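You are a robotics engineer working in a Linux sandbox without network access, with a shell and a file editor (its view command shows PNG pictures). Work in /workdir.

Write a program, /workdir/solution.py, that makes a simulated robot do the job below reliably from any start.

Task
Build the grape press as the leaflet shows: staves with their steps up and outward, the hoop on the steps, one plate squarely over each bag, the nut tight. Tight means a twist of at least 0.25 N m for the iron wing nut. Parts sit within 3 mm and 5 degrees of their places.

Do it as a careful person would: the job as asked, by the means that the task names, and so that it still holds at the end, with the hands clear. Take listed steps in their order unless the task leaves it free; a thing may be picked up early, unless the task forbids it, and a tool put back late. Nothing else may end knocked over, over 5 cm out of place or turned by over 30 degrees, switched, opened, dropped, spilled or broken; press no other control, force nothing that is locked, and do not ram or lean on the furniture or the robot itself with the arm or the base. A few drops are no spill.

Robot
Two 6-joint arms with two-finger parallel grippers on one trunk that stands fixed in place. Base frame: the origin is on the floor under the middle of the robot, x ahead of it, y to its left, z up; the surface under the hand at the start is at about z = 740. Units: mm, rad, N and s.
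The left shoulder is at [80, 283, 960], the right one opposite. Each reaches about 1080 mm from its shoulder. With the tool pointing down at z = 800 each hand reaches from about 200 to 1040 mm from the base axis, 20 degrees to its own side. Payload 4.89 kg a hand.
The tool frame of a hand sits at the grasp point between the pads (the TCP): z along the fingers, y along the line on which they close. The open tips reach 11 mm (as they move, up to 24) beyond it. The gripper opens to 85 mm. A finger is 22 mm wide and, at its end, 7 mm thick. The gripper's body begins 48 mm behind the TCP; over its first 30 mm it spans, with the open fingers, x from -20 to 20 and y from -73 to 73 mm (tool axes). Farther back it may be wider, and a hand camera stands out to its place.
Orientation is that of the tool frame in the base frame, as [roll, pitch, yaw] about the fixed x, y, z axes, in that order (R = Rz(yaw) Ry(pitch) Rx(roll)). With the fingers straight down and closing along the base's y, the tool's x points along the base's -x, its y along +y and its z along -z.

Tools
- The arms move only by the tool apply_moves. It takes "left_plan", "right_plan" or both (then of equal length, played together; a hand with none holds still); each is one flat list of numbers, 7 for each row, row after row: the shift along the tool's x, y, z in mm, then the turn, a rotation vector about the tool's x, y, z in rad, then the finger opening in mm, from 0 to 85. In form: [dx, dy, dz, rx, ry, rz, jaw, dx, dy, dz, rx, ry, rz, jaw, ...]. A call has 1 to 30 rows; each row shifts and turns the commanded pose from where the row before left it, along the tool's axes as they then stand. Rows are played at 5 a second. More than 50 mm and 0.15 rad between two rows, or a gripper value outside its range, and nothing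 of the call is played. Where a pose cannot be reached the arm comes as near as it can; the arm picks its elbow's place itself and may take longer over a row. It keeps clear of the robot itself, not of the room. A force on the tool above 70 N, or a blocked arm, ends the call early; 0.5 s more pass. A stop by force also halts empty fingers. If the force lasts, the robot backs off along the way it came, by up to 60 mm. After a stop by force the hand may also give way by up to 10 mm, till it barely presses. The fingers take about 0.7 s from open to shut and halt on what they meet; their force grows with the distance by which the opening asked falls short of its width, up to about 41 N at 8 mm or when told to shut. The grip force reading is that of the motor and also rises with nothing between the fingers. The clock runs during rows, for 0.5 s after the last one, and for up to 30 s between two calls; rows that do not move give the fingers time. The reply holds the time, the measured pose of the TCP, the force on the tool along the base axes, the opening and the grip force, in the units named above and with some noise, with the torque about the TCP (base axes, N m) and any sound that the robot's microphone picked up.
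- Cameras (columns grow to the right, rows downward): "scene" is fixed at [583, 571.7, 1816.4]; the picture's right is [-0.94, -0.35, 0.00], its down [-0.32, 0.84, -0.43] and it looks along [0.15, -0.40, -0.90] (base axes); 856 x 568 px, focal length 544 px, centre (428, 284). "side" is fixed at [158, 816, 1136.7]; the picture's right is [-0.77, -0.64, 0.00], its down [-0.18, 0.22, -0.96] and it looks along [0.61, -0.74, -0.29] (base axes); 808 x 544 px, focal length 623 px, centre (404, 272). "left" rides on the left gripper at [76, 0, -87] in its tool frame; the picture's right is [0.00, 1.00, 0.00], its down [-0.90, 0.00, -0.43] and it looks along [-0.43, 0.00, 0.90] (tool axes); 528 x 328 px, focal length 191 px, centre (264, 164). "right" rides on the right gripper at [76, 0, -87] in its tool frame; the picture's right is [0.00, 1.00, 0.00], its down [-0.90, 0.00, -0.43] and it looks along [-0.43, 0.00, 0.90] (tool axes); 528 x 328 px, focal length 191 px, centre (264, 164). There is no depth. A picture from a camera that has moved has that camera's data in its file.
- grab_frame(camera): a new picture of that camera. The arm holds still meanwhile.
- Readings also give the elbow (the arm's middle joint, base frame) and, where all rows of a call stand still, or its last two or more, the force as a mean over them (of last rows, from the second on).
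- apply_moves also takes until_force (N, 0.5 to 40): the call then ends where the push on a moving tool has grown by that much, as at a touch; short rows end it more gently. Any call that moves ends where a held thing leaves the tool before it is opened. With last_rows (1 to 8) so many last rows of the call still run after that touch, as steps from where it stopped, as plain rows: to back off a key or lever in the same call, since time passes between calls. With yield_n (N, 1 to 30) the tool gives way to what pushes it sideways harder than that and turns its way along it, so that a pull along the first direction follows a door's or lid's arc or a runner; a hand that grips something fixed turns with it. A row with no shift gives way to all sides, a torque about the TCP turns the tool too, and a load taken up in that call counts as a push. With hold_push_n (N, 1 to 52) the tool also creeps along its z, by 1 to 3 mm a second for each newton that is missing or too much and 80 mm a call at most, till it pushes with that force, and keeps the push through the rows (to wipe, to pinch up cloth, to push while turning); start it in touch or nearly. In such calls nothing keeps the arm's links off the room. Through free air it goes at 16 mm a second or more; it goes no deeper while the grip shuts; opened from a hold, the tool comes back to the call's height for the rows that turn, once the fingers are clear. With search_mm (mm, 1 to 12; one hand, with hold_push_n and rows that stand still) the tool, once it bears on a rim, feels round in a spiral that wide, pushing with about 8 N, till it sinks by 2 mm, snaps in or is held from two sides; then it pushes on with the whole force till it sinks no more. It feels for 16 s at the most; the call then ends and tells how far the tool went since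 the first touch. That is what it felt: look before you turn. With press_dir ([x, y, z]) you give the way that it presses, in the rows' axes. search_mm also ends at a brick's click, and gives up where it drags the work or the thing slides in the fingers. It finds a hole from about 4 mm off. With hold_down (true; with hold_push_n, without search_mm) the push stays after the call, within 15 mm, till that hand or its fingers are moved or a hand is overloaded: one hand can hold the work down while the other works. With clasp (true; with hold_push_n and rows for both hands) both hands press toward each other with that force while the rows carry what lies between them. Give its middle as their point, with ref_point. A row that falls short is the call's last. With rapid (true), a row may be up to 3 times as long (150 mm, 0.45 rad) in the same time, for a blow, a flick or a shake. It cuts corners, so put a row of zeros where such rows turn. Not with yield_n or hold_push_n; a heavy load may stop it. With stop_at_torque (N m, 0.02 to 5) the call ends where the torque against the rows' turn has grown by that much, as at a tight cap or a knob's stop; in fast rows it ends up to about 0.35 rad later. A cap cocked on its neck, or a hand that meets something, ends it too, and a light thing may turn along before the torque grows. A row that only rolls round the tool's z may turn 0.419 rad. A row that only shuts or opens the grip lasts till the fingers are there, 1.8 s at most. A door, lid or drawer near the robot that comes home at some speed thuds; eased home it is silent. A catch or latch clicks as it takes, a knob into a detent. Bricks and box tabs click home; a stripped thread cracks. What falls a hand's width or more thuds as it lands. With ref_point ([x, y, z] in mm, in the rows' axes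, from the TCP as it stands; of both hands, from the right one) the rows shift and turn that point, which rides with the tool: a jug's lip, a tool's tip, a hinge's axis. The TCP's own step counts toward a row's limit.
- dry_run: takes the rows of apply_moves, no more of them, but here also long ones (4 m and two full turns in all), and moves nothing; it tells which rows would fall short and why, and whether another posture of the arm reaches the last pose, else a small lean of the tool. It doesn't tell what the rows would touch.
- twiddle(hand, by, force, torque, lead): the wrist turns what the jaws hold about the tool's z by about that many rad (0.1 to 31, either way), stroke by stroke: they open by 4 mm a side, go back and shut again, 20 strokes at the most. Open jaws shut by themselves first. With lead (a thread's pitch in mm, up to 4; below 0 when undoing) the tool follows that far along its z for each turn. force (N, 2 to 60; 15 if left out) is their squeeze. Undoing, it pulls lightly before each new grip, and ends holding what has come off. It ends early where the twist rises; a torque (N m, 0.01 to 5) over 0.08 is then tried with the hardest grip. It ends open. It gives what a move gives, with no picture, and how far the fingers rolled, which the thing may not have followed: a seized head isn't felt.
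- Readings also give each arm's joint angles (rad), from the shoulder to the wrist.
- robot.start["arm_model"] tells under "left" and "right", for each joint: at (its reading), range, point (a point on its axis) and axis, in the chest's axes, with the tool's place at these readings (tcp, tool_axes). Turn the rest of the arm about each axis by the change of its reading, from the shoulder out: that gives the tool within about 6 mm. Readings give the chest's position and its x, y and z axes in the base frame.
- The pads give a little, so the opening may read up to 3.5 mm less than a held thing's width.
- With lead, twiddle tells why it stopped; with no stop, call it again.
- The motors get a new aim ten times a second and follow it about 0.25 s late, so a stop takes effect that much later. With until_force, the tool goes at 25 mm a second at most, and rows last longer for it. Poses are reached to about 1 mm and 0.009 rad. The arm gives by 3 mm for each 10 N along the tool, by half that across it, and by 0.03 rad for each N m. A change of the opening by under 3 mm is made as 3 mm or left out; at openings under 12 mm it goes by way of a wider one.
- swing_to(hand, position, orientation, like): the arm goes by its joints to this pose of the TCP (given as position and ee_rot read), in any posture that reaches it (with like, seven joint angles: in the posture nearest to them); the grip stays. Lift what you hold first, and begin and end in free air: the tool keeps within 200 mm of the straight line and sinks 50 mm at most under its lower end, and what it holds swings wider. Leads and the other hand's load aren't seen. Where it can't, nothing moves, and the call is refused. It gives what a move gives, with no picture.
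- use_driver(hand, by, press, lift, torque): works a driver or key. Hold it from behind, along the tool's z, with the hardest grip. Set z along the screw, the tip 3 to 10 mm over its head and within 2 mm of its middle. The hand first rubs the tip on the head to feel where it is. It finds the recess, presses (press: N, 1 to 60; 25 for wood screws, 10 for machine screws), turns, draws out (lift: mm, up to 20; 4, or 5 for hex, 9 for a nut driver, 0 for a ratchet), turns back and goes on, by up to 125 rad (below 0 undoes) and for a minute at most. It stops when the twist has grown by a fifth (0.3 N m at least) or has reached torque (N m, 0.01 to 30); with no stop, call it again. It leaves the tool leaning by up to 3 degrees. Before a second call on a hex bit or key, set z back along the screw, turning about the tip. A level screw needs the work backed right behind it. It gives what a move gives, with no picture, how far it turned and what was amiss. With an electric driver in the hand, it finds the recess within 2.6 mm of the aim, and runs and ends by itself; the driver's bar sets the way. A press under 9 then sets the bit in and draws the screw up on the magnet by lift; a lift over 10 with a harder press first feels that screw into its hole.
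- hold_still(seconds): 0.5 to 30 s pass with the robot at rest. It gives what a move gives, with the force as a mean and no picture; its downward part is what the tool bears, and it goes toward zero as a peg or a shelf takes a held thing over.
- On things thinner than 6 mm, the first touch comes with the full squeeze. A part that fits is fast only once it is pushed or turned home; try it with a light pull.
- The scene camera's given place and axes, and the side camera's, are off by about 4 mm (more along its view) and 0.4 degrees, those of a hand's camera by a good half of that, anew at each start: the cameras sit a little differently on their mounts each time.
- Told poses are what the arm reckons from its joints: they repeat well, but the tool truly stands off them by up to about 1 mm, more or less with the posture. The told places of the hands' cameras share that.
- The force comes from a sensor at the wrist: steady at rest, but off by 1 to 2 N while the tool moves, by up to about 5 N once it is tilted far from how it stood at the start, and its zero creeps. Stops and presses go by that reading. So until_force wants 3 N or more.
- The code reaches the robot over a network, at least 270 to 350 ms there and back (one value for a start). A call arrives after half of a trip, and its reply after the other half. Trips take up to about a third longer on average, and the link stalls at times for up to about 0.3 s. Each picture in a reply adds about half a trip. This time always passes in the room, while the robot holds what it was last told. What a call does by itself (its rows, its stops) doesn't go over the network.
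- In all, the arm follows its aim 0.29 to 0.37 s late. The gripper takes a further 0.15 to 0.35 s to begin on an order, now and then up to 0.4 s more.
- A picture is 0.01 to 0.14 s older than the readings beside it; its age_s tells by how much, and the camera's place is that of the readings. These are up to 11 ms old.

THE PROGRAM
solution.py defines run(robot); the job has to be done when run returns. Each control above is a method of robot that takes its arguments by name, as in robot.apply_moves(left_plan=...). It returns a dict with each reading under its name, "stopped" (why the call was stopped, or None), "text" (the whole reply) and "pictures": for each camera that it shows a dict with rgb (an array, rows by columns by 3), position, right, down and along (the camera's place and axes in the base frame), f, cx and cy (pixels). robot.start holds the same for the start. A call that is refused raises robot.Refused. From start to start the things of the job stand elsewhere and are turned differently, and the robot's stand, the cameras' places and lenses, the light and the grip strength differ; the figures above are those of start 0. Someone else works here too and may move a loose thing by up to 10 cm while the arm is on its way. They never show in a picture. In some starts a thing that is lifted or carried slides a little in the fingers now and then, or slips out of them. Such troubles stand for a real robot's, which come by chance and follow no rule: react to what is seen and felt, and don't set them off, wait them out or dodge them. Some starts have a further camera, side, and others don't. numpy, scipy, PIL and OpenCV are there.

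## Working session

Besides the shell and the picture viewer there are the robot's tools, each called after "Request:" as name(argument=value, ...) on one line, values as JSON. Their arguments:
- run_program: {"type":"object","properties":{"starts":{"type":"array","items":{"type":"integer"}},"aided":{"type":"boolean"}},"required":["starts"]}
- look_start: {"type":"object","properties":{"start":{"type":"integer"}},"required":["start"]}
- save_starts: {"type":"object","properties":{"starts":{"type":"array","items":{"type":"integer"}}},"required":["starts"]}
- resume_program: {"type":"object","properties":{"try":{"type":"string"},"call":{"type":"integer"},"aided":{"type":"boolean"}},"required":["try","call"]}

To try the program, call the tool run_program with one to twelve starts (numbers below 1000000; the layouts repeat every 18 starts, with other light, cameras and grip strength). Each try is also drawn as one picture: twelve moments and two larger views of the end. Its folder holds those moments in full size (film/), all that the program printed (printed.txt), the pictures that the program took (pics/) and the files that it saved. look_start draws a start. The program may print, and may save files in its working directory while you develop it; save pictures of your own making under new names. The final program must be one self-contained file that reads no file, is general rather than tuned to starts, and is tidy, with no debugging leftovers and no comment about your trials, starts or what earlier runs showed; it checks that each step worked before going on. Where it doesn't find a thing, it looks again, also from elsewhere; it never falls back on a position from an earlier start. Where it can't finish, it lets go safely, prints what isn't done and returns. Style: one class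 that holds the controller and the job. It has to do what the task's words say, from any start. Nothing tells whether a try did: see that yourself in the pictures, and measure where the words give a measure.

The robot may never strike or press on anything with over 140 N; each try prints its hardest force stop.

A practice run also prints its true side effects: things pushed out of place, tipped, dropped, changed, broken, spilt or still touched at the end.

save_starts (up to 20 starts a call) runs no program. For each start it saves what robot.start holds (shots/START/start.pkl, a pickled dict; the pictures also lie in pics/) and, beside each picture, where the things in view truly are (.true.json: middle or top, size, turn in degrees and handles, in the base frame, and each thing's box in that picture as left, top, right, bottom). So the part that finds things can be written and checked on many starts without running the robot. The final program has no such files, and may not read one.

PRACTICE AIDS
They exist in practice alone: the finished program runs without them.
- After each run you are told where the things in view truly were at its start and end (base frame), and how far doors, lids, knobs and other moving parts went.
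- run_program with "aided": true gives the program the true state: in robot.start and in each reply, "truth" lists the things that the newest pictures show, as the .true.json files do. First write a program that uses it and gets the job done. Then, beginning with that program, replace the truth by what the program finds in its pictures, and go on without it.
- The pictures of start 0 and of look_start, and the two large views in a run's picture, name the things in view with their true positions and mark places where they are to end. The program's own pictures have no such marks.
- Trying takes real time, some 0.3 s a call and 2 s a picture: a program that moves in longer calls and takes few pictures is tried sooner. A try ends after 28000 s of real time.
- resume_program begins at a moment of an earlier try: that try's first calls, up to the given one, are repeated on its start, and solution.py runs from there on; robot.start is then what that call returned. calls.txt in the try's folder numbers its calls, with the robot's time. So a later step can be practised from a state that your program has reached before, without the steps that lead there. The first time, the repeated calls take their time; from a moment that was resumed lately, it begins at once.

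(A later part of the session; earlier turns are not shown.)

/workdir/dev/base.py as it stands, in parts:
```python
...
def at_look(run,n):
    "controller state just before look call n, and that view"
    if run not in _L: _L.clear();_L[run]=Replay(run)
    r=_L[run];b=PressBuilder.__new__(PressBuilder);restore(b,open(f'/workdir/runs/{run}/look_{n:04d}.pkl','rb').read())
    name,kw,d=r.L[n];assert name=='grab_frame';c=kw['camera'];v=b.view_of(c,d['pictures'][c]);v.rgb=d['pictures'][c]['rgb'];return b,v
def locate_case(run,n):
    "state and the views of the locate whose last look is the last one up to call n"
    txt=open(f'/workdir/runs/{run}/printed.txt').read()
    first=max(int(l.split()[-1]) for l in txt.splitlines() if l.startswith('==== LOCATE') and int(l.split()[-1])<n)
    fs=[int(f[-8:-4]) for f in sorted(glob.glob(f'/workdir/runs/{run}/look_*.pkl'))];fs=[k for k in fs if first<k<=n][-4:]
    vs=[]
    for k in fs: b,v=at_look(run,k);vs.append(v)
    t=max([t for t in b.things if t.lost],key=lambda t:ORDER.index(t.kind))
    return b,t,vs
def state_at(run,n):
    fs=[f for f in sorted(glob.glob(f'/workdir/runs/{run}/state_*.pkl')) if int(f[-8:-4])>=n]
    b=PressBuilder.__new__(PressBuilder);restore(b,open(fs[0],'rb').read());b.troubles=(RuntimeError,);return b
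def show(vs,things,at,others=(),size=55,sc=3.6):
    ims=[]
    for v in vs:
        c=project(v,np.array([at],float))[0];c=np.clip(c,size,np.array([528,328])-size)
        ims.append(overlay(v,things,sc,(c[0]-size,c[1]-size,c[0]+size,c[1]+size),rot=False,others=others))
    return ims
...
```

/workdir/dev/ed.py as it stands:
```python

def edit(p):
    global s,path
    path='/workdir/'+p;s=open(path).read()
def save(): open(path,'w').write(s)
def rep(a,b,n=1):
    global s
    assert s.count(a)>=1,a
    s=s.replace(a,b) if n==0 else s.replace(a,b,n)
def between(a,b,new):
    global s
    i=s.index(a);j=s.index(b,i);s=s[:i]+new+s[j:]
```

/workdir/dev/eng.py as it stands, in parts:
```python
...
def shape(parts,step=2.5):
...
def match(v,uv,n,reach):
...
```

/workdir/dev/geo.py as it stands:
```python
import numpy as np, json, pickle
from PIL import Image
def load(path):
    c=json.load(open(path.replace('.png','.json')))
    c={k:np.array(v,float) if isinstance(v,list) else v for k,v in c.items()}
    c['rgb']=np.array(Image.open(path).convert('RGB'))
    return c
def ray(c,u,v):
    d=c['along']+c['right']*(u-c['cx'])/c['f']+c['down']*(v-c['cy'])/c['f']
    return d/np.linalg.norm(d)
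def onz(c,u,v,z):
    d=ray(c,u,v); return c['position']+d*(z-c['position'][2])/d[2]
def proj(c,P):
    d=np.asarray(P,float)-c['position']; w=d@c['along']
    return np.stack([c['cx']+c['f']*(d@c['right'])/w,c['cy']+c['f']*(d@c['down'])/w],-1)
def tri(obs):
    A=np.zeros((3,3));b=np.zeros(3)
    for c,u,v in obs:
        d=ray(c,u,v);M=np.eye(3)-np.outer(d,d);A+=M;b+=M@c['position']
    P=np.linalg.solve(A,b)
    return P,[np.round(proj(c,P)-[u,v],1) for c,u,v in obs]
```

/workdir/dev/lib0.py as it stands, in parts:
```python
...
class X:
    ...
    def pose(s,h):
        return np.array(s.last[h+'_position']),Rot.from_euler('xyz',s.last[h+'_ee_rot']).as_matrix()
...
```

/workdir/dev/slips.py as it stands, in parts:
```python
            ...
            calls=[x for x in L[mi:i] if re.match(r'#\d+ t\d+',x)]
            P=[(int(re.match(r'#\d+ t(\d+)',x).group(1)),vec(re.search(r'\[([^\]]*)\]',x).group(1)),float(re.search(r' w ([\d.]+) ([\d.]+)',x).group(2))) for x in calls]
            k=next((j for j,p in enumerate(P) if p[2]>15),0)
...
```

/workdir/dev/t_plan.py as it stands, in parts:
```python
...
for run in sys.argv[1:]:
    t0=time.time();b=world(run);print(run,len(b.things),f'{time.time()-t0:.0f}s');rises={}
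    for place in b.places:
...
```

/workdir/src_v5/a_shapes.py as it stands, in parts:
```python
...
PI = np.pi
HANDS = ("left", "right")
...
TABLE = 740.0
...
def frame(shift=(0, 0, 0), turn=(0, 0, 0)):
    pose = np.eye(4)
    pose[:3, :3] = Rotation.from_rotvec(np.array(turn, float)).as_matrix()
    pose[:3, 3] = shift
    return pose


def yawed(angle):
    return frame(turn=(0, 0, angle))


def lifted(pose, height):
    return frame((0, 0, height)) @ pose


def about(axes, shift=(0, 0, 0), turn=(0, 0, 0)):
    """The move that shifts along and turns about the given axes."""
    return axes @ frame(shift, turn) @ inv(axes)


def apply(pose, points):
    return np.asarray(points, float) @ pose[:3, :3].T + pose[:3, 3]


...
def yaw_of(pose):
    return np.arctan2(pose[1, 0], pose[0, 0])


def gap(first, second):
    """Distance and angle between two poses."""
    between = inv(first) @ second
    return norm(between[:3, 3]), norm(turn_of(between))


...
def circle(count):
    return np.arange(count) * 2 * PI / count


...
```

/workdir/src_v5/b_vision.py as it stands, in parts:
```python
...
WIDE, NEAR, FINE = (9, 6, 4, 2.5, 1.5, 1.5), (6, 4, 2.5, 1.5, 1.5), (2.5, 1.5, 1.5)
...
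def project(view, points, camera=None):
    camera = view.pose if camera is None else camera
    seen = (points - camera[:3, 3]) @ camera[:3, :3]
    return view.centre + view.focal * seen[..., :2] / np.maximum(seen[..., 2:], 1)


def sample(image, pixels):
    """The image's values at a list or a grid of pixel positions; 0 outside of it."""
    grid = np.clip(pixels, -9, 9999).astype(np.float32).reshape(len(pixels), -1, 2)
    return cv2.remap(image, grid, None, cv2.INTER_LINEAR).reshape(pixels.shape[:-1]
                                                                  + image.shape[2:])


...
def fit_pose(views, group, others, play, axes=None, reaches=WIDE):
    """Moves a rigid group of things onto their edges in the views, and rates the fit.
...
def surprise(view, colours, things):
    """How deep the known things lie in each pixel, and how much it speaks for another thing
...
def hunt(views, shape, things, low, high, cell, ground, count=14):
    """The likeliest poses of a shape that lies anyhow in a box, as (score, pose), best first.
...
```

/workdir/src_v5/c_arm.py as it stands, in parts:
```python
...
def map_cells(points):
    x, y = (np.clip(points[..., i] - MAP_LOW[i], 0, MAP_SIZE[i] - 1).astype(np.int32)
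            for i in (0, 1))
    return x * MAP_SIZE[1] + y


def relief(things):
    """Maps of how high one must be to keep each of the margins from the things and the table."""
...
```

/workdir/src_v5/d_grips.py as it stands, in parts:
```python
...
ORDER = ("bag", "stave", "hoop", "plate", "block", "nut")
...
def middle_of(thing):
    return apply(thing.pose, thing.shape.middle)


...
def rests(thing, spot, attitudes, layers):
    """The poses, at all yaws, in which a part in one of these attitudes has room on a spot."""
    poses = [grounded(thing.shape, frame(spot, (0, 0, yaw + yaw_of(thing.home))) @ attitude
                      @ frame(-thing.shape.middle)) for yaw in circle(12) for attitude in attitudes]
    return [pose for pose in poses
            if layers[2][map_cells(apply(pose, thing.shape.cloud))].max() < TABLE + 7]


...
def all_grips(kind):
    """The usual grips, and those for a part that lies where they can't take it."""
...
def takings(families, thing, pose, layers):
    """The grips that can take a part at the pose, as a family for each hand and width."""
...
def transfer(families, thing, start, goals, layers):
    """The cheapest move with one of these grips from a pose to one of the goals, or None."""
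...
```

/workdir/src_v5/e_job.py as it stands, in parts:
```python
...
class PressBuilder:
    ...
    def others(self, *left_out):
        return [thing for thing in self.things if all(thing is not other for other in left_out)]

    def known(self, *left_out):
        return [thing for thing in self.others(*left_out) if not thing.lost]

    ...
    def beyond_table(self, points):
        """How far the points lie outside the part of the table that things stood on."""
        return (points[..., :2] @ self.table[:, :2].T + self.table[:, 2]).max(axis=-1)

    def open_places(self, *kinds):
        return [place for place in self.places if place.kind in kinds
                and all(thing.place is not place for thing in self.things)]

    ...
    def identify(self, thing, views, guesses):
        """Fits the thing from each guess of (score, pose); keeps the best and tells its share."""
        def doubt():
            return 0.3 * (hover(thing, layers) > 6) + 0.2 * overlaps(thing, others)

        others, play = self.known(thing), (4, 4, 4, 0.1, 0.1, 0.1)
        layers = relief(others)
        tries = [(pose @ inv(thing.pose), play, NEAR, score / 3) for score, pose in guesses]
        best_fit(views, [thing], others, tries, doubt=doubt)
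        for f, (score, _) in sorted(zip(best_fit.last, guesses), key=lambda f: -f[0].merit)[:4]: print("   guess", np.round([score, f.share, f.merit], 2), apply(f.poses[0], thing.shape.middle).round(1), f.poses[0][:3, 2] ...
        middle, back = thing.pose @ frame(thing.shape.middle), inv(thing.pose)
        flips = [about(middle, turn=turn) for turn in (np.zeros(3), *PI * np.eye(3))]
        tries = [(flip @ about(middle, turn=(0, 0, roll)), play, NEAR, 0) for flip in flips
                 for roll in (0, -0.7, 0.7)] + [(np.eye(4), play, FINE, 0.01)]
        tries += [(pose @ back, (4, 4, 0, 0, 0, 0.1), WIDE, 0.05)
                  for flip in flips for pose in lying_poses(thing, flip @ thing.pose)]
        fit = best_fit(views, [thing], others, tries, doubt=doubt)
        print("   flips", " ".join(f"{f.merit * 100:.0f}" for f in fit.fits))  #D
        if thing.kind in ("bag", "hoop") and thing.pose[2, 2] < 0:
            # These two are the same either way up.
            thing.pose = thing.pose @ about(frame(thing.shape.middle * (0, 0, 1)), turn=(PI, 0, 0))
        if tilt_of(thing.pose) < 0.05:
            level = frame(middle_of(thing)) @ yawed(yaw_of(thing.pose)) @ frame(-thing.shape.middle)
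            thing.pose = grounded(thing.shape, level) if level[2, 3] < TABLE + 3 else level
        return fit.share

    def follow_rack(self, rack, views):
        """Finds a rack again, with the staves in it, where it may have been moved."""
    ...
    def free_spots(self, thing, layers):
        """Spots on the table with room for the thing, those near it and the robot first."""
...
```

```bash
cd /workdir && awk '/^#49 /{f=1} /^#102 /{f=0} /^#205 /{f=1} /^#226 /{f=0} /^#277 /{f=1} /^#345 /{f=0} f' runs/028_start10/printed.txt | grep -v 'grab_frame\|^review\|^off place\| w 85\.[0-9] ' | cut -c1-175 | grep -v '^   guess' | head -75; ls runs/028_start10/ | head -5; ls runs/028_start10/look_00[67]*
```

```text
   flips 78 38 43 79 43 37 45 48 58 46 59 49 79
locate bag 0.78 [651.74 143.72 820.1 ] [ 0.29 -0.95  0.09] [ 0.07 -0.07 -0.99] spot [623.72 188.84 839.3 ] hover -1.0
==== STEP bag after call 49
MOVE bag right [641.44 170.41 857.6 ] [ 914.26 -191.87  763.61] w 50 grip [ 21.83 -41.17  25.  ] [ 0.71  0.71 -0.  ] cam [-0.71  0.71 -0.  ] cost 4.61 32 False
#51 t157 r n30 [580.  117.6 932.6] F [0.8, 0.4, -0.5] w 65.2 0.0   
#52 t158 r n1 [575.1 124.1 929.4] F [1.0, 0.8, 0.2] w 65.2 0.1   
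#53 t160 r n6 [575.3 123.9 869.9] F [0.9, 0.9, -0.7] w 65.2 0.0   
confirm bag 0.68 [0.27 0.01]
#55 t163 r n2 [580.7 125.8 864.6] F [0.2, 0.5, -0.4] w 65.2 0.1   
#56 t166 r n4 [611.1 131.7 836.4] F [0.6, 0.7, -0.1] w 65.2 0.0 {'until_force': 8}  
#57 t168 r n1 [611.  131.7 836.4] F [0.6, 0.7, -0.1] w 50.4 34.2   left_mean force: [0.41, -0.25, 0.94] | right_mean force: [0.46, 0.71, -0.02]
#58 t170 r n6 [611.3 131.9 868.6] F [1.0, 0.9, -2.4] w 50.4 34.8   
#59 t176 r n8 [ 611.1  131.3 1008.3] F [0.8, 0.4, -1.9] w 50.0 34.3   
#60 t183 r n30 [890.4 -51.8 891.4] F [0.5, 0.8, -2.7] w 50.0 34.2   
#61 t186 r n12 [ 940.9 -210.9  867.7] F [0.2, 0.5, -2.9] w 50.0 34.6   
#62 t188 r n4 [ 941.4 -210.6  837.4] F [-0.1, 1.0, -2.4] w 50.0 34.6   
#63 t191 r n4 [ 941.7 -210.6  804.1] F [1.0, 0.7, -0.5] w 50.0 34.7 {'until_force': 5} stopped in row 4 (right hand): the force on the tool changed by as much as was asked; th
#64 t192 r n1 [ 941.6 -210.6  804.1] F [0.4, 0.5, -1.2] w 59.2 0.1   left_mean force: [0.75, -0.08, 1.65] | right_mean force: [0.5, 0.48, -1.41]
#65 t194 r n5 [ 915.4 -249.6  820.8] F [0.5, 0.4, -1.1] w 59.6 0.0   
confirm bag 0.14 [0.59 0.01]
==== LOCATE bag after call 66
   flips 52 25 35 52 36 25 45 33 32 46 31 32 53 55 55 45 47 46 47
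locate bag 0.5 [ 980.72 -184.52  765.  ] [0. 0. 1.] [-0.8 -0.6  0. ] spot [ 949.79 -169.94  755.3 ] hover -0.8
==== STEP bag after call 75
MOVE bag right [1012.59 -160.35  740.  ] [649.79  50.06 785.  ] w 43 grip [ 39.7  -32.62  40.83] [-0.    0.59 -0.81] cam [-0.    0.81  0.59] cost 4.28 32 True
#76 t226 r n14 [ 943.8 -136.   850.8] F [0.1, -0.4, 0.9] w 58.4 0.1   
#77 t228 r n4 [ 943.8 -136.1  821.3] F [0.8, 0.1, 1.2] w 58.4 0.0   
confirm bag 0.44 [0.62 0.  ]
Trying again, as the bag is not where it was.
==== LOCATE bag after call 78
   flips 50 31 29 50 29 31 47 34 34 47 33 34 53 40 57 39 56 45 48 45 49
locate bag 0.52 [ 981. -185.  765.] [0. 0. 1.] [-0.8 -0.6  0. ] spot [ 980.72 -184.52  755.3 ] hover -0.8
==== STEP bag after call 87
MOVE bag right [1012.86 -160.82  740.  ] [649.79  50.06 785.  ] w 43 grip [ 39.7  -32.62  40.83] [-0.    0.59 -0.81] cam [-0.    0.81  0.59] cost 4.28 32 True
#88 t262 r n14 [ 943.7 -136.3  851.3] F [-0.2, 0.2, -0.1] w 58.4 0.2   
#89 t263 r n4 [ 943.3 -136.2  821.8] F [-0.4, 0.7, 0.5] w 58.4 0.0   
confirm bag 0.38 [0.6  0.01]
Trying again, as the bag is not where it was.
==== LOCATE bag after call 90
   flips 55 28 36 54 37 28 54 31 31 54 32 30 55 58 48 47 59 48 46 51 50
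locate bag 0.54 [ 984.55 -183.85  762.52] [-0.86 -0.51  0.11] [0.09 0.06 0.99] spot [ 981.  -185.   755.3] hover -0.8
==== STEP bag after call 99
DRAG bag right [20.  0.  0.] [ 966.92 -180.91  809.92] [ 0.25  0.   -0.97]
#100 t300 r n26 [ 967.6 -181.7  841.9] F [-0.1, -0.4, 0.4] w 0.0 28.5   
#101 t302 r n4 [ 967.4 -181.7  807.2] F [0.3, 0.0, 1.2] w 0.0 28.0 {'until_force': 5} stopped in row 4 (right hand): the force on the tool changed by as much as was asked; the
   flips 82 45 42 82 43 43 51 64 62 52 62 65 83
locate bag 0.82 [618.83  30.01 811.41] [-0.61 -0.78  0.15] [-0.16 -0.06 -0.99] spot [568.19  15.33 814.3 ] hover -114.2
==== STEP bag after call 209
MOVE bag left [640.45  51.97 847.11] [ 505.2  -232.02  763.61] w 50 grip [ 26.57 -44.8   25.  ] [ 0.5   0.87 -0.  ] cam [ 0.87 -0.5   0.  ] cost 3.5 32 False
#210 t629 l n26 [556.7  87.7 956.3] F [1.3, -1.0, 1.8] w 65.2 0.0   
#211 t631 l n8 [557.   87.4 856.3] F [0.0, -1.6, 2.3] w 65.2 0.2   
confirm bag 0.38 [0.31 0.01]
Trying again, as the bag is not where it was.
==== LOCATE bag after call 212
   flips 79 35 37 79 37 35 39 54 61 41 60 55 79
locate bag 0.78 [618.86  30.31 810.98] [-0.62 -0.78  0.12] [-0.14 -0.04 -0.99] spot [618.83  30.01 800.3 ] hover -118.2
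==== STEP bag after call 221
MOVE bag left [639.93  51.31 847.59] [ 529.64 -198.16  763.61] w 50 grip [ 26.57 -44.8   25.  ] [ 0.5   0.87 -0.  ] cam [ 0.87 -0.5   0.  ] cost 4.74 32 False
#222 t661 l n9 [ 610.3   37.3 1082.6] F [0.6, -0.3, 0.7] w 65.2 0.1   
#223 t668 l n30 [555.7  87.2 996.2] F [1.1, -1.5, 1.9] w 65.2 0.1   
#224 t670 l n9 [556.1  86.7 856.3] F [0.9, -1.5, 2.0] w 65.2 0.0   
confirm bag 0.35 [0.23 0.01]
Trying again, as the bag is not where it was.
==== LOCATE bag after call 225
   flips 78 29 33 78 33 30 44 63 60 43 60 63 79
locate bag 0.78 [619.3   30.14 811.28] [-0.61 -0.78  0.16] [-0.17 -0.07 -0.98] spot [619.07  30.34 800.3 ] hover -118.2
==== STEP bag after call 277
MOVE bag left [641.14  52.42 846.65] [ 529.64 -198.16  763.61] w 50 grip [ 26.57 -44.8   25.  ] [ 0.5   0.87 -0.  ] cam [ 0.87 -0.5   0.  ] cost 3.55 32 False
#278 t835 l n6 [569.6  10.6 973.2] F [0.2, 0.0, 0.3] w 65.2 0.0   
#279 t841 l n25 [557.3  88.  996.2] F [0.2, -1.1, 1.6] w 65.2 0.0   
#280 t844 l n9 [557.3  87.7 856.4] F [0.3, -1.2, 2.1] w 65.2 0.1   
confirm bag 0.25 [0.29 0.01]
Trying again, as the bag is not where it was.
==== LOCATE bag after call 281
   flips 80 35 39 79 39 37 46 64 59 45 59 65 80
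calls.txt
film
film.png
log.pkl
look_0032.pkl
runs/028_start10/look_0066.pkl
runs/028_start10/look_0069.pkl
runs/028_start10/look_0071.pkl
runs/028_start10/look_0073.pkl
runs/028_start10/look_0075.pkl
runs/028_start10/look_0078.pkl
```

```bash
cd /workdir && cat > dev/t_b10.py <<'E'
exec(open('/workdir/dev/base.py').read())
run='028_start10'
ims=[]
for n in (69,71,73,75):
    b,v=at_look(run,n);t=[t for t in b.things if t.lost][0]
    b2=state_at(run,75);t2=[q for q in b2.things if q.kind=='bag' and q.astray][0]
    ims+=show([v],[t2],middle_of(t2),size=50,sc=3.0)
for n in (203,205,212,225):
    try: b,v=at_look(run,n)
    except Exception as e: print(n,e);continue
    b2=state_at(run,209);t2=[q for q in b2.things if q.kind=='bag' and q.astray][0]
    ims+=show([v],[t2],middle_of(t2),others=b2.known(t2),size=75,sc=2.0)
ims=[cv2.resize(i,(300,300)) for i in ims]
while len(ims)<8: ims.append(np.zeros_like(ims[0]))
cv2.imwrite('pics/m.png',np.vstack([np.hstack(ims[:4]),np.hstack(ims[4:8])])[...,::-1])
E
ls runs/028_start10/look_02[012]*; python dev/t_b10.py
```

```text
runs/028_start10/look_0202.pkl
runs/028_start10/look_0205.pkl
runs/028_start10/look_0207.pkl
runs/028_start10/look_0209.pkl
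runs/028_start10/look_0212.pkl
runs/028_start10/look_0215.pkl
runs/028_start10/look_0217.pkl
runs/028_start10/look_0219.pkl
runs/028_start10/look_0221.pkl
runs/028_start10/look_0225.pkl
runs/028_start10/look_0229.pkl
203 [Errno 2] No such file or directory: '/workdir/runs/028_start10/look_0203.pkl'
```

View /workdir/pics/m.png

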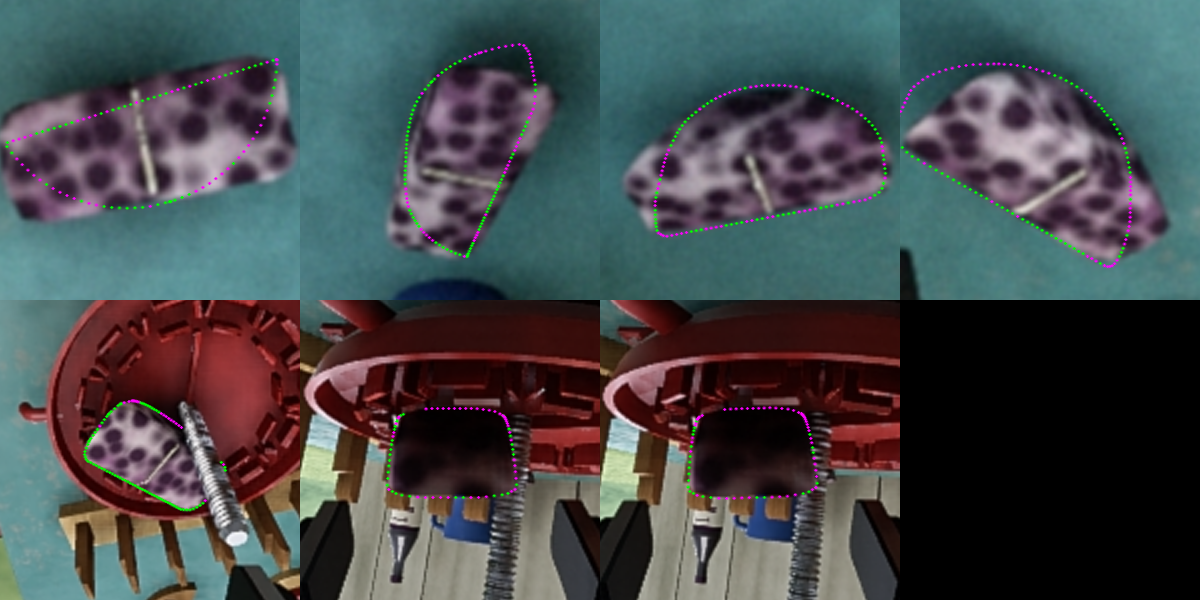

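```bash
cd /workdir && cat dev/t_lie.py; awk '/^#66 /{f=1} /^#76 /{f=0} f' runs/028_start10/printed.txt | grep guess; cat > dev/t_tilt.py <<'E'
exec(open('/workdir/dev/base.py').read())
def settle(thing,att):
    pts=apply(att,thing.shape.cloud);low=pts[pts[:,2].argmin()];u=-att[:2,2]/norm(att[:2,2])
    return (apply(att,thing.shape.middle)-low)[:2]@u
for run,n,kind in (('028_start8',518,'nut'),('028_start10',49,'bag'),('028_start8',686,'nut'),('028_start8',68,'bag')):
    b=state_at(run,n);t=[q for q in b.things if q.kind==kind and q.astray and not q.place][0];L=relief(b.others(t))
    fam=takings(all_grips(kind),t,t.pose,L);print(run,n,kind,t.pose[:3,2],t.shape.middle,[(f.hand,f.width,len(f.poses)) for f in fam])
    if not fam: continue
    spots=b.free_spots(t,L)[:3]
    for tilt in (0.35,0.55,0.75,1.0):
        for ax in circle(4):
            att=frame(turn=tilt*yawed(ax)[:3,0]);res=[]
            for up in (0,10,20):
                ms=[transfer(fam,t,t.pose,[lifted(r,up) for r in rests(t,s,[att],L)],L) for s in spots[:2]]
                res.append(min([round(float(m.cost),1) for m in ms if m],default=None))
            if any(res): print('  ',tilt,round(ax,1),'settle',round(settle(t,att),1),res)
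E
time python dev/t_tilt.py
```

```text
exec(open('/workdir/dev/base.py').read())
import io,contextlib
def cases(run,count,seed=0):
    rng=np.random.default_rng(seed)
    for i in range(count):
        b=world(run);fill(b,'bag')
        k=rng.integers(12)
        for p in b.open_places('stave')[:k]:
            t=min([t for t in b.things if t.kind=='stave' and not t.place],key=lambda t:gap(t.pose,p.goals[0])[0]);t.place=p;t.pose=p.goals[0];t.rack=None
        p=b.open_places('stave')[0];t=min([t for t in b.things if t.kind=='stave' and not t.place],key=lambda t:gap(t.pose,p.goals[0])[0])
        t.rack=None;t.astray=True;c=middle_of(t)
        while True:
            R=yawed(rng.uniform(0,2*PI))@frame(turn=(0,PI/2*rng.choice([-1,1]),0))
            t.pose=grounded(t.shape,frame(c+(*rng.normal(size=2)*60,0))@R@frame(-t.shape.middle))
            pts=apply(t.pose,t.shape.cloud[::5])
            if b.beyond_table(pts).max()<40 and all(depths(o.shape,apply(inv(o.pose),pts)).min()>0 for o in b.others(t)): break
        yield b,t,p,k
if __name__=='__main__':
  for run in sys.argv[2:]:
    out=[]
    for b,t,p,k in cases(run,int(sys.argv[1])):
        r=norm((apply(t.pose,t.shape.cloud)-b.press.pose[:3,3])[:,:2],axis=1)
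        b.park=b.travel=lambda *a:None;b.line=lambda *a,**k:None;tag=''
        for _ in range(6):
            m=b.choose(p)[1]
            if m:
                a=tilt_of(m.goal);tag+='F' if m.final else 'u' if a<0.1 else 'l' if a>1.4 else 'T';t.pose=m.goal
                if m.final or tag[-1]=='T': break
                continue
            try:
                with contextlib.redirect_stdout(io.StringIO()): b.drag(t)
                tag+='D'
            except RuntimeError: tag+=f'X({r.min():.0f}-{r.max():.0f},k{k})';break
        out.append(tag)
    print(run,*out)
   guess [0.61 0.52 0.72] [ 980.5 -182.   763.9] [ 0.13  0.11 -0.98] [-0.76 -0.62 -0.17]
   guess [0.61 0.51 0.71] [ 979.9 -182.4  764.6] [ 0.15  0.15 -0.98] [-0.75 -0.63 -0.21]
   guess [0.61 0.51 0.71] [ 981.7 -182.5  763.4] [-0.2   0.03  0.98] [-0.85 -0.51 -0.16]
   guess [0.62 0.5  0.71] [ 982.5 -179.8  766.3] [-0.44 -0.2   0.87] [-0.71 -0.51 -0.48]
028_start8 518 nut [ 0.84 -0.54 -0.  ] [ 0.    0.   14.85] [('right', 22, 46)]
   0.35 1.6 settle 9.9 [None, None, 1.8]
   0.55 1.6 settle 5.9 [None, 1.6, 1.3]
   0.55 3.1 settle 36.1 [None, 2.4, 2.3]
   0.75 0.0 settle 30.0 [3.0, 2.1, 2.1]
   0.75 1.6 settle 1.6 [3.0, 1.4, 1.3]
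   0.75 3.1 settle 30.0 [2.3, 2.1, 2.1]
   1.0 0.0 settle 28.6 [2.0, 1.9, 1.8]
   1.0 1.6 settle -3.9 [2.1, 1.4, 1.2]
   1.0 3.1 settle 28.6 [2.1, 1.9, 1.9]
028_start10 49 bag [ 0.29 -0.95  0.09] [40.  0. 25.] [('left', 50, 43), ('right', 50, 34)]
   0.35 1.6 settle 8.6 [None, None, 3.4]
   0.55 1.6 settle 2.5 [4.2, 2.4, 2.0]
   0.55 3.1 settle 28.9 [4.6, 4.5, 4.5]
   0.75 1.6 settle -3.7 [2.8, 2.2, 2.0]
   0.75 3.1 settle 26.7 [3.0, 3.0, 2.8]
   1.0 0.0 settle 13.0 [None, 3.8, 3.7]
   1.0 1.6 settle -11.2 [2.4, 2.1, 2.0]
   1.0 3.1 settle 13.0 [2.6, 2.6, 2.6]
028_start8 686 nut [ 0.51 -0.36 -0.79] [ 0.    0.   14.85] [('right', 32, 14), ('right', 7, 4)]
028_start8 68 bag [ 0.73 -0.69  0.  ] [40.  0. 25.] [('left', 50, 14), ('right', 50, 28)]
   0.35 1.6 settle 8.6 [None, None, 2.0]
   0.55 1.6 settle 2.5 [4.0, 1.9, 1.6]
   0.75 1.6 settle -3.7 [3.0, 1.7, 1.5]
   0.75 3.1 settle 26.7 [2.8, 2.7, 2.7]
   1.0 1.6 settle -11.2 [2.3, 1.6, 1.5]
   1.0 3.1 settle 13.0 [2.7, 2.7, 2.7]
real	0m12.188s
user	0m12.682s
sys	0m0.136s
```

```bash
cd /workdir && python - <<'E'
exec(open('dev/ed.py').read())
edit('src/e_job.py')
rep('''        flips = [about(middle, turn=turn) for turn in (np.zeros(3), *PI * np.eye(3))]
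''','''        lengthwise = np.eye(3)[np.ptp(thing.shape.cloud, axis=0).argmax()]
        flips = [about(middle, turn=turn) @ about(middle, turn=roll * lengthwise)
                 for roll in (0, PI / 2) for turn in (np.zeros(3), *PI * np.eye(3))]
''')
save()
E
cat > dev/t_loc2.py <<'E'
# redo every close locate of the runs; compare with what was logged
exec(open('/workdir/dev/base.py').read())
import io,contextlib,re
def cases(run):
    n=0;L=open(f'/workdir/runs/{run}/printed.txt').read().splitlines();looks=[]
    for l in L:
        if l.startswith('==== LOCATE'): looks=[]
        m=re.match(r'#(\d+) grab_frame',l)
        if m: looks.append(int(m.group(1)))
        if l.startswith('   flips') and 0: pass
        if l.startswith('locate'):
            vs=re.findall(r'\[([^\]]*)\]',l);yield looks[-4:],l.split()[1],float(l.split()[2]),[np.array(v.split(),float) for v in vs];looks=[]
def redo(run,looks,spot):
    vs=[]
    for k in looks:
        b,v=at_look(run,k)
        if v.camera in HANDS: vs.append(v)
    t=max([t for t in b.things if t.lost],key=lambda t:ORDER.index(t.kind));b.reading=b.reading
    with contextlib.redirect_stdout(io.StringIO()):
        if t.rack: b.follow_rack(t.rack,vs);t.rack=None
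        layers=relief(b.known())
        ground=lambda p:np.where(b.beyond_table(p)<150,layers[0][map_cells(p)],0)
        hints=[t.pose]+[g for p in b.open_places(t.kind) for g in p.goals[:2] if gap(g,t.pose)[0]<60]
        g=hunt(vs,t.shape,b.known(),(*(spot[:2]-180),TABLE),(*(spot[:2]+180),TABLE+220),2.5,ground)
        s=b.identify(t,vs,g+[(0.5,p) for p in hints])
    return b,t,vs,s
if __name__=='__main__':
  kinds=sys.argv[1].split(',')
  for run in sys.argv[2:]:
    for looks,kind,share,(mid,z,x,spot) in cases(run):
        if kind not in kinds: continue
        t0=time.time();b,t,vs,s=redo(run,looks,spot)
        same=norm(middle_of(t)-mid)<2.5 and abs(abs(t.pose[:3,2]@z)-1)<0.02
        print(run,looks[-1],kind,share,round(s,2),'same' if same else f'NEW {mid} {z} -> {middle_of(t).round()} {t.pose[:3,2]} {t.pose[:3,0]}',f'{time.time()-t0:.0f}s',flush=True)
E
timeout 560 python dev/t_loc2.py bag 028_start10 028_start8 2>&1 | cut -c1-200
```

```text
028_start10 49 bag 0.78 0.78 same 5s
028_start10 75 bag 0.5 0.77 NEW [ 980.72 -184.52  765.  ] [0. 0. 1.] -> [ 984. -180.  761.] [-0.85 -0.52  0.  ] [ 0.04 -0.08 -1.  ] 4s
028_start10 87 bag 0.52 0.75 NEW [ 981. -185.  765.] [0. 0. 1.] -> [ 984. -179.  760.] [0.85 0.52 0.02] [ 0.06 -0.07 -1.  ] 4s
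028_start10 99 bag 0.54 0.78 NEW [ 984.55 -183.85  762.52] [-0.86 -0.51  0.11] -> [ 984. -179.  760.] [0.85 0.52 0.04] [ 0.08 -0.05 -1.  ] 4s
028_start10 110 bag 0.56 0.72 NEW [1003.63 -184.45  764.42] [-0.26 -0.1   0.96] -> [1001. -180.  760.] [0.85 0.52 0.01] [ 0.06 -0.08 -0.99] 3s
028_start10 126 bag 0.56 0.81 NEW [ 985.38 -170.25  767.11] [-0.25 -0.07  0.96] -> [ 984. -171.  760.] [-0.86 -0.51  0.01] [ 0.04 -0.09 -1.  ] 4s
028_start10 136 bag 0.51 0.78 NEW [ 983.13 -175.1   765.  ] [0. 0. 1.] -> [ 984. -171.  761.] [-0.86 -0.51  0.02] [ 0.03 -0.08 -1.  ] 4s
028_start10 153 bag 0.59 0.8 NEW [ 987.09 -179.99  764.17] [-0.26 -0.11  0.96] -> [ 983. -173.  760.] [0.84 0.54 0.05] [ 0.09 -0.05 -0.99] 4s
028_start10 164 bag 0.54 0.74 NEW [1001.39 -176.77  765.  ] [0. 0. 1.] -> [1002. -172.  760.] [0.84 0.55 0.04] [ 0.08 -0.05 -1.  ] 3s
028_start10 175 bag 0.53 0.73 NEW [1003.4  -177.16  765.  ] [0. 0. 1.] -> [1006. -173.  761.] [-0.83 -0.55  0.02] [-0.06  0.06 -1.  ] 3s
028_start10 186 bag 0.59 0.77 NEW [1020.44 -180.24  765.  ] [0. 0. 1.] -> [1025. -176.  759.] [0.84 0.54 0.04] [ 0.08 -0.04 -1.  ] 4s
028_start10 209 bag 0.82 0.83 same 4s
028_start10 221 bag 0.78 0.79 same 4s
028_start10 235 bag 0.81 0.82 same 4s
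028_start10 249 bag 0.8 0.8 same 4s
028_start10 263 bag 0.79 0.79 same 4s
028_start10 277 bag 0.78 0.78 same 4s
028_start10 290 bag 0.79 0.8 same 4s
028_start10 303 bag 0.81 0.81 same 4s
028_start10 317 bag 0.79 0.78 same 4s
028_start10 344 bag 0.72 0.72 same 4s
028_start10 366 bag 0.8 0.8 same 4s
028_start8 68 bag 0.7 0.69 same 4s
028_start8 92 bag 0.84 0.84 same 4s
```

```bash
cd /workdir && (timeout 570 python dev/t_loc2.py plate,hoop,block 028_start9 028_start3 028_start16 028_start8 028_start7 2>&1 | cut -c1-200) > /tmp/a.txt & (cd /workdir; timeout 570 python dev/t_loc2.py stave 027_start37 028_start7 028_start3 028_start16 2>&1 | cut -c1-200) > /tmp/b.txt; wait; cat /tmp/a.txt /tmp/b.txt
```

```text
028_start9 317 hoop 0.98 0.98 same 19s
028_start9 373 plate 0.31 0.41 NEW [ 780.49 -277.44  758.62] [ 0.69  0.02 -0.73] -> [ 778. -279.  774.] [ 0.96 -0.02 -0.28] [ 0.27 -0.11  0.96] 8s
028_start9 401 plate 0.38 0.39 same 10s
028_start9 411 plate 0.37 0.46 NEW [ 783.98 -282.78  758.62] [ 0.69  0.02 -0.73] -> [ 777. -278.  773.] [ 0.96 -0.02 -0.29] [-0.28  0.13 -0.95] 9s
028_start9 439 plate 0.89 0.89 same 9s
028_start9 472 plate 0.87 0.87 same 9s
028_start9 490 plate 0.84 0.84 same 9s
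028_start9 530 plate 0.92 0.92 same 5s
028_start9 545 plate 0.87 0.88 same 9s
028_start3 326 hoop 0.71 0.71 same 22s
028_start3 497 plate 0.93 0.93 same 9s
028_start3 533 block 0.42 0.39 NEW [756.78 -27.58 760.38] [-0.26 -0.36 -0.9 ] -> [757. -23. 760.] [-0.23 -0.38 -0.9 ] [ 0.7   0.57 -0.42] 18s
028_start3 561 block 0.42 0.43 NEW [677.89 217.62 780.93] [ 0.29  0.9  -0.32] -> [717. 207. 787.] [ 0.38  0.91 -0.17] [-0.44  0.01 -0.9 ] 20s
028_start3 570 block 0.47 0.47 NEW [755.45 -28.   760.38] [-0.23 -0.38 -0.9 ] -> [746. -39. 782.] [-0.17  0.41 -0.9 ] [0.71 0.68 0.18] 16s
028_start3 598 block 0.48 0.51 NEW [698.84 209.89 766.49] [ 0.32  0.73 -0.6 ] -> [709. 205. 766.] [ 0.32  0.73 -0.6 ] [-0.79 -0.14 -0.6 ] 18s
028_start16 306 hoop 0.42 0.08 NEW [667.3   12.15 748.  ] [0. 0. 1.] -> [647.   2. 864.] [-0.08 -0.02  1.  ] [ 1.   -0.01  0.08] 22s
028_start16 333 hoop 0.13 0.32 NEW [661.18 -12.9  748.  ] [0. 0. 1.] -> [662. -25. 755.] [-0.12  0.17  0.98] [ 0.88 -0.45  0.18] 32s
028_start16 342 hoop 0.11 0.11 same 25s
028_start16 369 hoop 0.38 0.24 NEW [662.11 -24.55 748.  ] [0. 0. 1.] -> [667.   8. 748.] [0. 0. 1.] [0.97 0.25 0.  ] 13s
028_start8 374 plate 0.88 0.88 same 6s
028_start8 419 plate 0.91 0.91 same 5s
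028_start8 454 block 0.91 0.92 same 8s
028_start7 453 plate 0.88 0.88 same 6s
027_start37 133 stave 0.45 0.45 NEW [797.83 -25.42 779.73] [0.99 0.02 0.12] -> [789. -32. 769.] [1.   0.03 0.  ] [-0. -0.  1.] 10s
027_start37 159 stave 0.66 0.38 NEW [813.71 -30.07 747.  ] [ 1.    0.03 -0.  ] -> [784. -27. 776.] [-0.99 -0.11 -0.  ] [ 0.11 -0.99 -0.  ] 10s
027_start37 177 stave 0.61 0.79 NEW [755.04 -50.62 801.64] [-0.56 -0.2   0.81] -> [767. -47. 785.] [ 0.56  0.19 -0.81] [ 0.83 -0.19  0.53] 10s
027_start37 270 stave 0.86 0.86 same 12s
028_start7 125 stave 0.88 0.9 NEW [783.11 229.06 782.69] [-0.55  0.    0.83] -> [780. 229. 787.] [-0.56  0.    0.83] [-0.83 -0.02 -0.56] 7s
028_start7 220 stave 0.82 0.82 same 8s
028_start7 269 stave 0.94 0.94 same 8s
028_start7 364 stave 0.81 0.81 same 10s
028_start3 344 stave 0.82 0.82 same 8s
028_start3 353 stave 0.79 0.79 same 10s
028_start3 362 stave 0.82 0.82 same 12s
028_start3 397 stave 0.85 0.85 same 7s
028_start3 408 stave 0.85 0.85 same 9s
028_start3 435 stave 0.83 0.83 same 9s
028_start16 387 stave 0.49 0.49 same 9s
028_start16 414 stave 0.53 0.52 same 8s
028_start16 437 stave 0.67 0.67 same 9s
028_start16 455 stave 0.79 0.79 same 10s
028_start16 464 stave 0.68 0.68 same 7s
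028_start16 473 stave 0.61 0.61 same 10s
028_start16 490 stave 0.82 0.85 same 10s
028_start16 525 stave 0.61 0.61 same 9s
028_start16 551 stave 0.66 0.66 same 10s
028_start16 596 stave 0.96 0.96 same 7s
028_start16 614 stave 0.89 0.89 same 9s
028_start16 623 stave 0.6 0.61 same 12s
028_start16 651 stave 0.74 0.74 same 9s
028_start16 693 stave 0.91 0.91 same 8s
028_start16 745 stave 0.9 0.9 same 8s
```

```bash
cd /workdir && cat > dev/t_b37.py <<'E'
exec(open('/workdir/dev/t_loc2.py').read().split("if __name__")[0])
run='027_start37';C=list(cases(run));rows=[]
true=[t for t in state_at(run,177).things if t.kind=='stave' and t.astray and not t.place][0].pose
for looks,kind,share,(mid,z,x,spot) in C[1:4]:
    b,t,vs,s=redo(run,looks,spot);o=b.known(t)
    found=t.pose
    r=[cv2.resize(i,(300,300)) for i in show(vs,[t],(765,-45,795),others=o,size=60,sc=2.5)]
    t.pose=true;f=fit_pose(vs,[t],o,(4,4,4,0.1,0.1,0.1),None,NEAR);print(looks,round(s,2),'true',round(f.share,2),round(f.merit,2),middle_of(t),t.pose[:3,2]);t.pose=found;print('   found merit',fit_pose(vs,[t],o,np.zeros(6),None,[1.5]).merit)
    rows.append(np.hstack(r))
t.pose=true;rows.append(np.hstack([cv2.resize(i,(300,300)) for i in show(vs,[t],(765,-45,795),others=o,size=60,sc=2.5)]))
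cv2.imwrite('pics/m.png',np.vstack([rows[0],rows[2],rows[3]])[...,::-1])
E
python dev/t_b37.py
```

```text
[127, 129, 131, 133] 0.45 true 0.83 0.82 [755.29 -50.75 800.95] [-0.56 -0.19  0.81]
   found merit 0.47547615902473356
[153, 155, 157, 159] 0.38 true 0.86 0.84 [755.25 -50.59 801.39] [-0.56 -0.2   0.8 ]
   found merit 0.370849149411662
[171, 173, 175, 177] 0.79 true 0.82 0.8 [755.05 -50.61 801.61] [-0.56 -0.2   0.81]
   found merit 0.7439277593101807
```

View /workdir/pics/m.png

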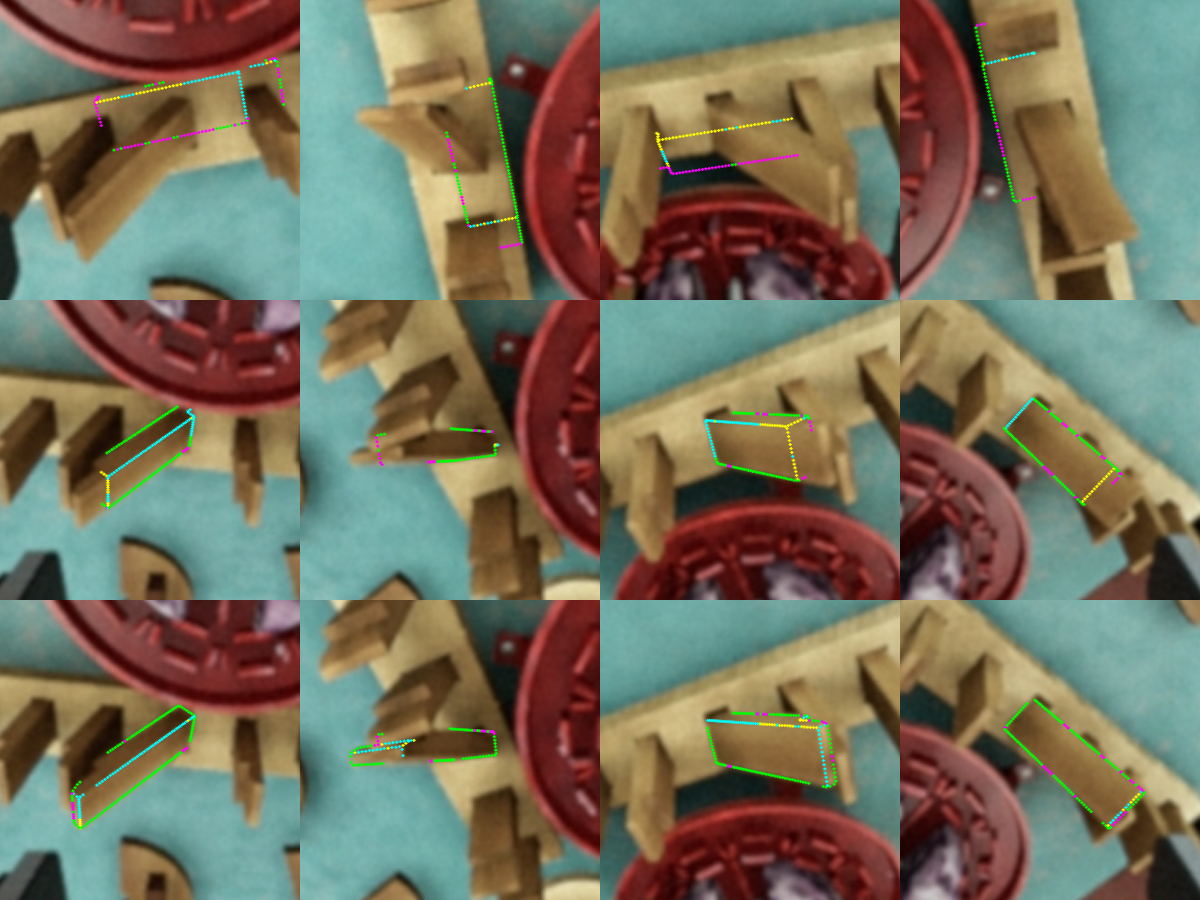

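```bash
cd /workdir && cat > dev/t_h37.py <<'E'
exec(open('/workdir/dev/t_loc2.py').read().split("if __name__")[0])
run='027_start37';C=list(cases(run));rows=[]
true=[t for t in state_at(run,177).things if t.kind=='stave' and t.astray and not t.place][0].pose
for looks,kind,share,(mid,z,x,spot) in C[1:3]:
    vs=[]
    for k in looks: b,v=at_look(run,k);vs.append(v)
    t=[t for t in b.things if t.lost][0];o=b.known()
    print(t.rack is None,[ (q.pose[:2,3].round(1),round(yaw_of(q.pose),3)) for q in o if q.kind=='rack'])
    r=[];pts=apply(true,t.shape.cloud)
    for v in vs:
        front,news=surprise(v,['wood'],o)
        px=project(v,pts);away=(pts-v.pose[:3,3])@v.pose[:3,2];f,nw=sample(np.dstack([front,news]),px).T
        print('  vis',(away<f+4).mean().round(2),'news',nw[away<f+4].mean().round(2))
        c=project(v,np.array([[765,-45,795.]]))[0].astype(int);c=np.clip(c,60,np.array([528,328])-60)
        im=np.dstack([np.clip(-news,0,1),np.clip(news,0,1),0*news])*255*0.6+v.image*0.4
        r.append(cv2.resize(im[c[1]-60:c[1]+60,c[0]-60:c[0]+60].astype(np.uint8),(300,300)))
    rows.append(np.hstack(r))
    layers=relief(o);ground=lambda p:np.where(b.beyond_table(p)<150,layers[0][map_cells(p)],0)
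    for s,p in hunt(vs,t.shape,o,(*(spot[:2]-180),TABLE),(*(spot[:2]+180),TABLE+220),2.5,ground)[:14:2]: print('   ',round(s,2),apply(p,t.shape.middle).round(),p[:3,2])
cv2.imwrite('pics/m.png',np.vstack(rows)[...,::-1])
E
python dev/t_h37.py
```

```text
True [(array([757.2, -46.2]), np.float64(-3.119)), (array([871.4, 237.7]), np.float64(2.761))]
  vis 0.82 news 0.61
  vis 0.66 news 0.65
  vis 0.86 news 0.67
  vis 0.87 news 0.61
    0.51 [801. -27. 774.] [0.98 0.2  0.  ]
    0.51 [802. -27. 780.] [0.98 0.2  0.01]
    0.51 [761. -48. 794.] [-0.42 -0.4   0.81]
    0.5 [802. -30. 780.] [ 0.96  0.28 -0.01]
    0.5 [800. -26. 780.] [ 0.99  0.15 -0.02]
    0.5 [802. -28. 782.] [ 0.97  0.25 -0.02]
    0.5 [759. -48. 797.] [-0.37 -0.42  0.83]
True [(array([757.2, -46.2]), np.float64(-3.119)), (array([871.4, 237.7]), np.float64(2.761))]
  vis 0.69 news 0.56
  vis 0.26 news 0.26
  vis 0.87 news 0.55
  vis 0.87 news 0.36
    0.42 [795. -29. 774.] [-1.    0.01  0.03]
    0.4 [797. -27. 774.] [-1.   -0.   -0.01]
    0.4 [791. -27. 775.] [-1.   -0.03 -0.  ]
    0.39 [797. -33. 773.] [-0.99 -0.08  0.09]
    0.39 [808. -32. 766.] [ 1.    0.08 -0.01]
    0.39 [801. -33. 774.] [-1.   -0.02  0.01]
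    0.39 [794. -35. 767.] [-1.   -0.04 -0.01]
```

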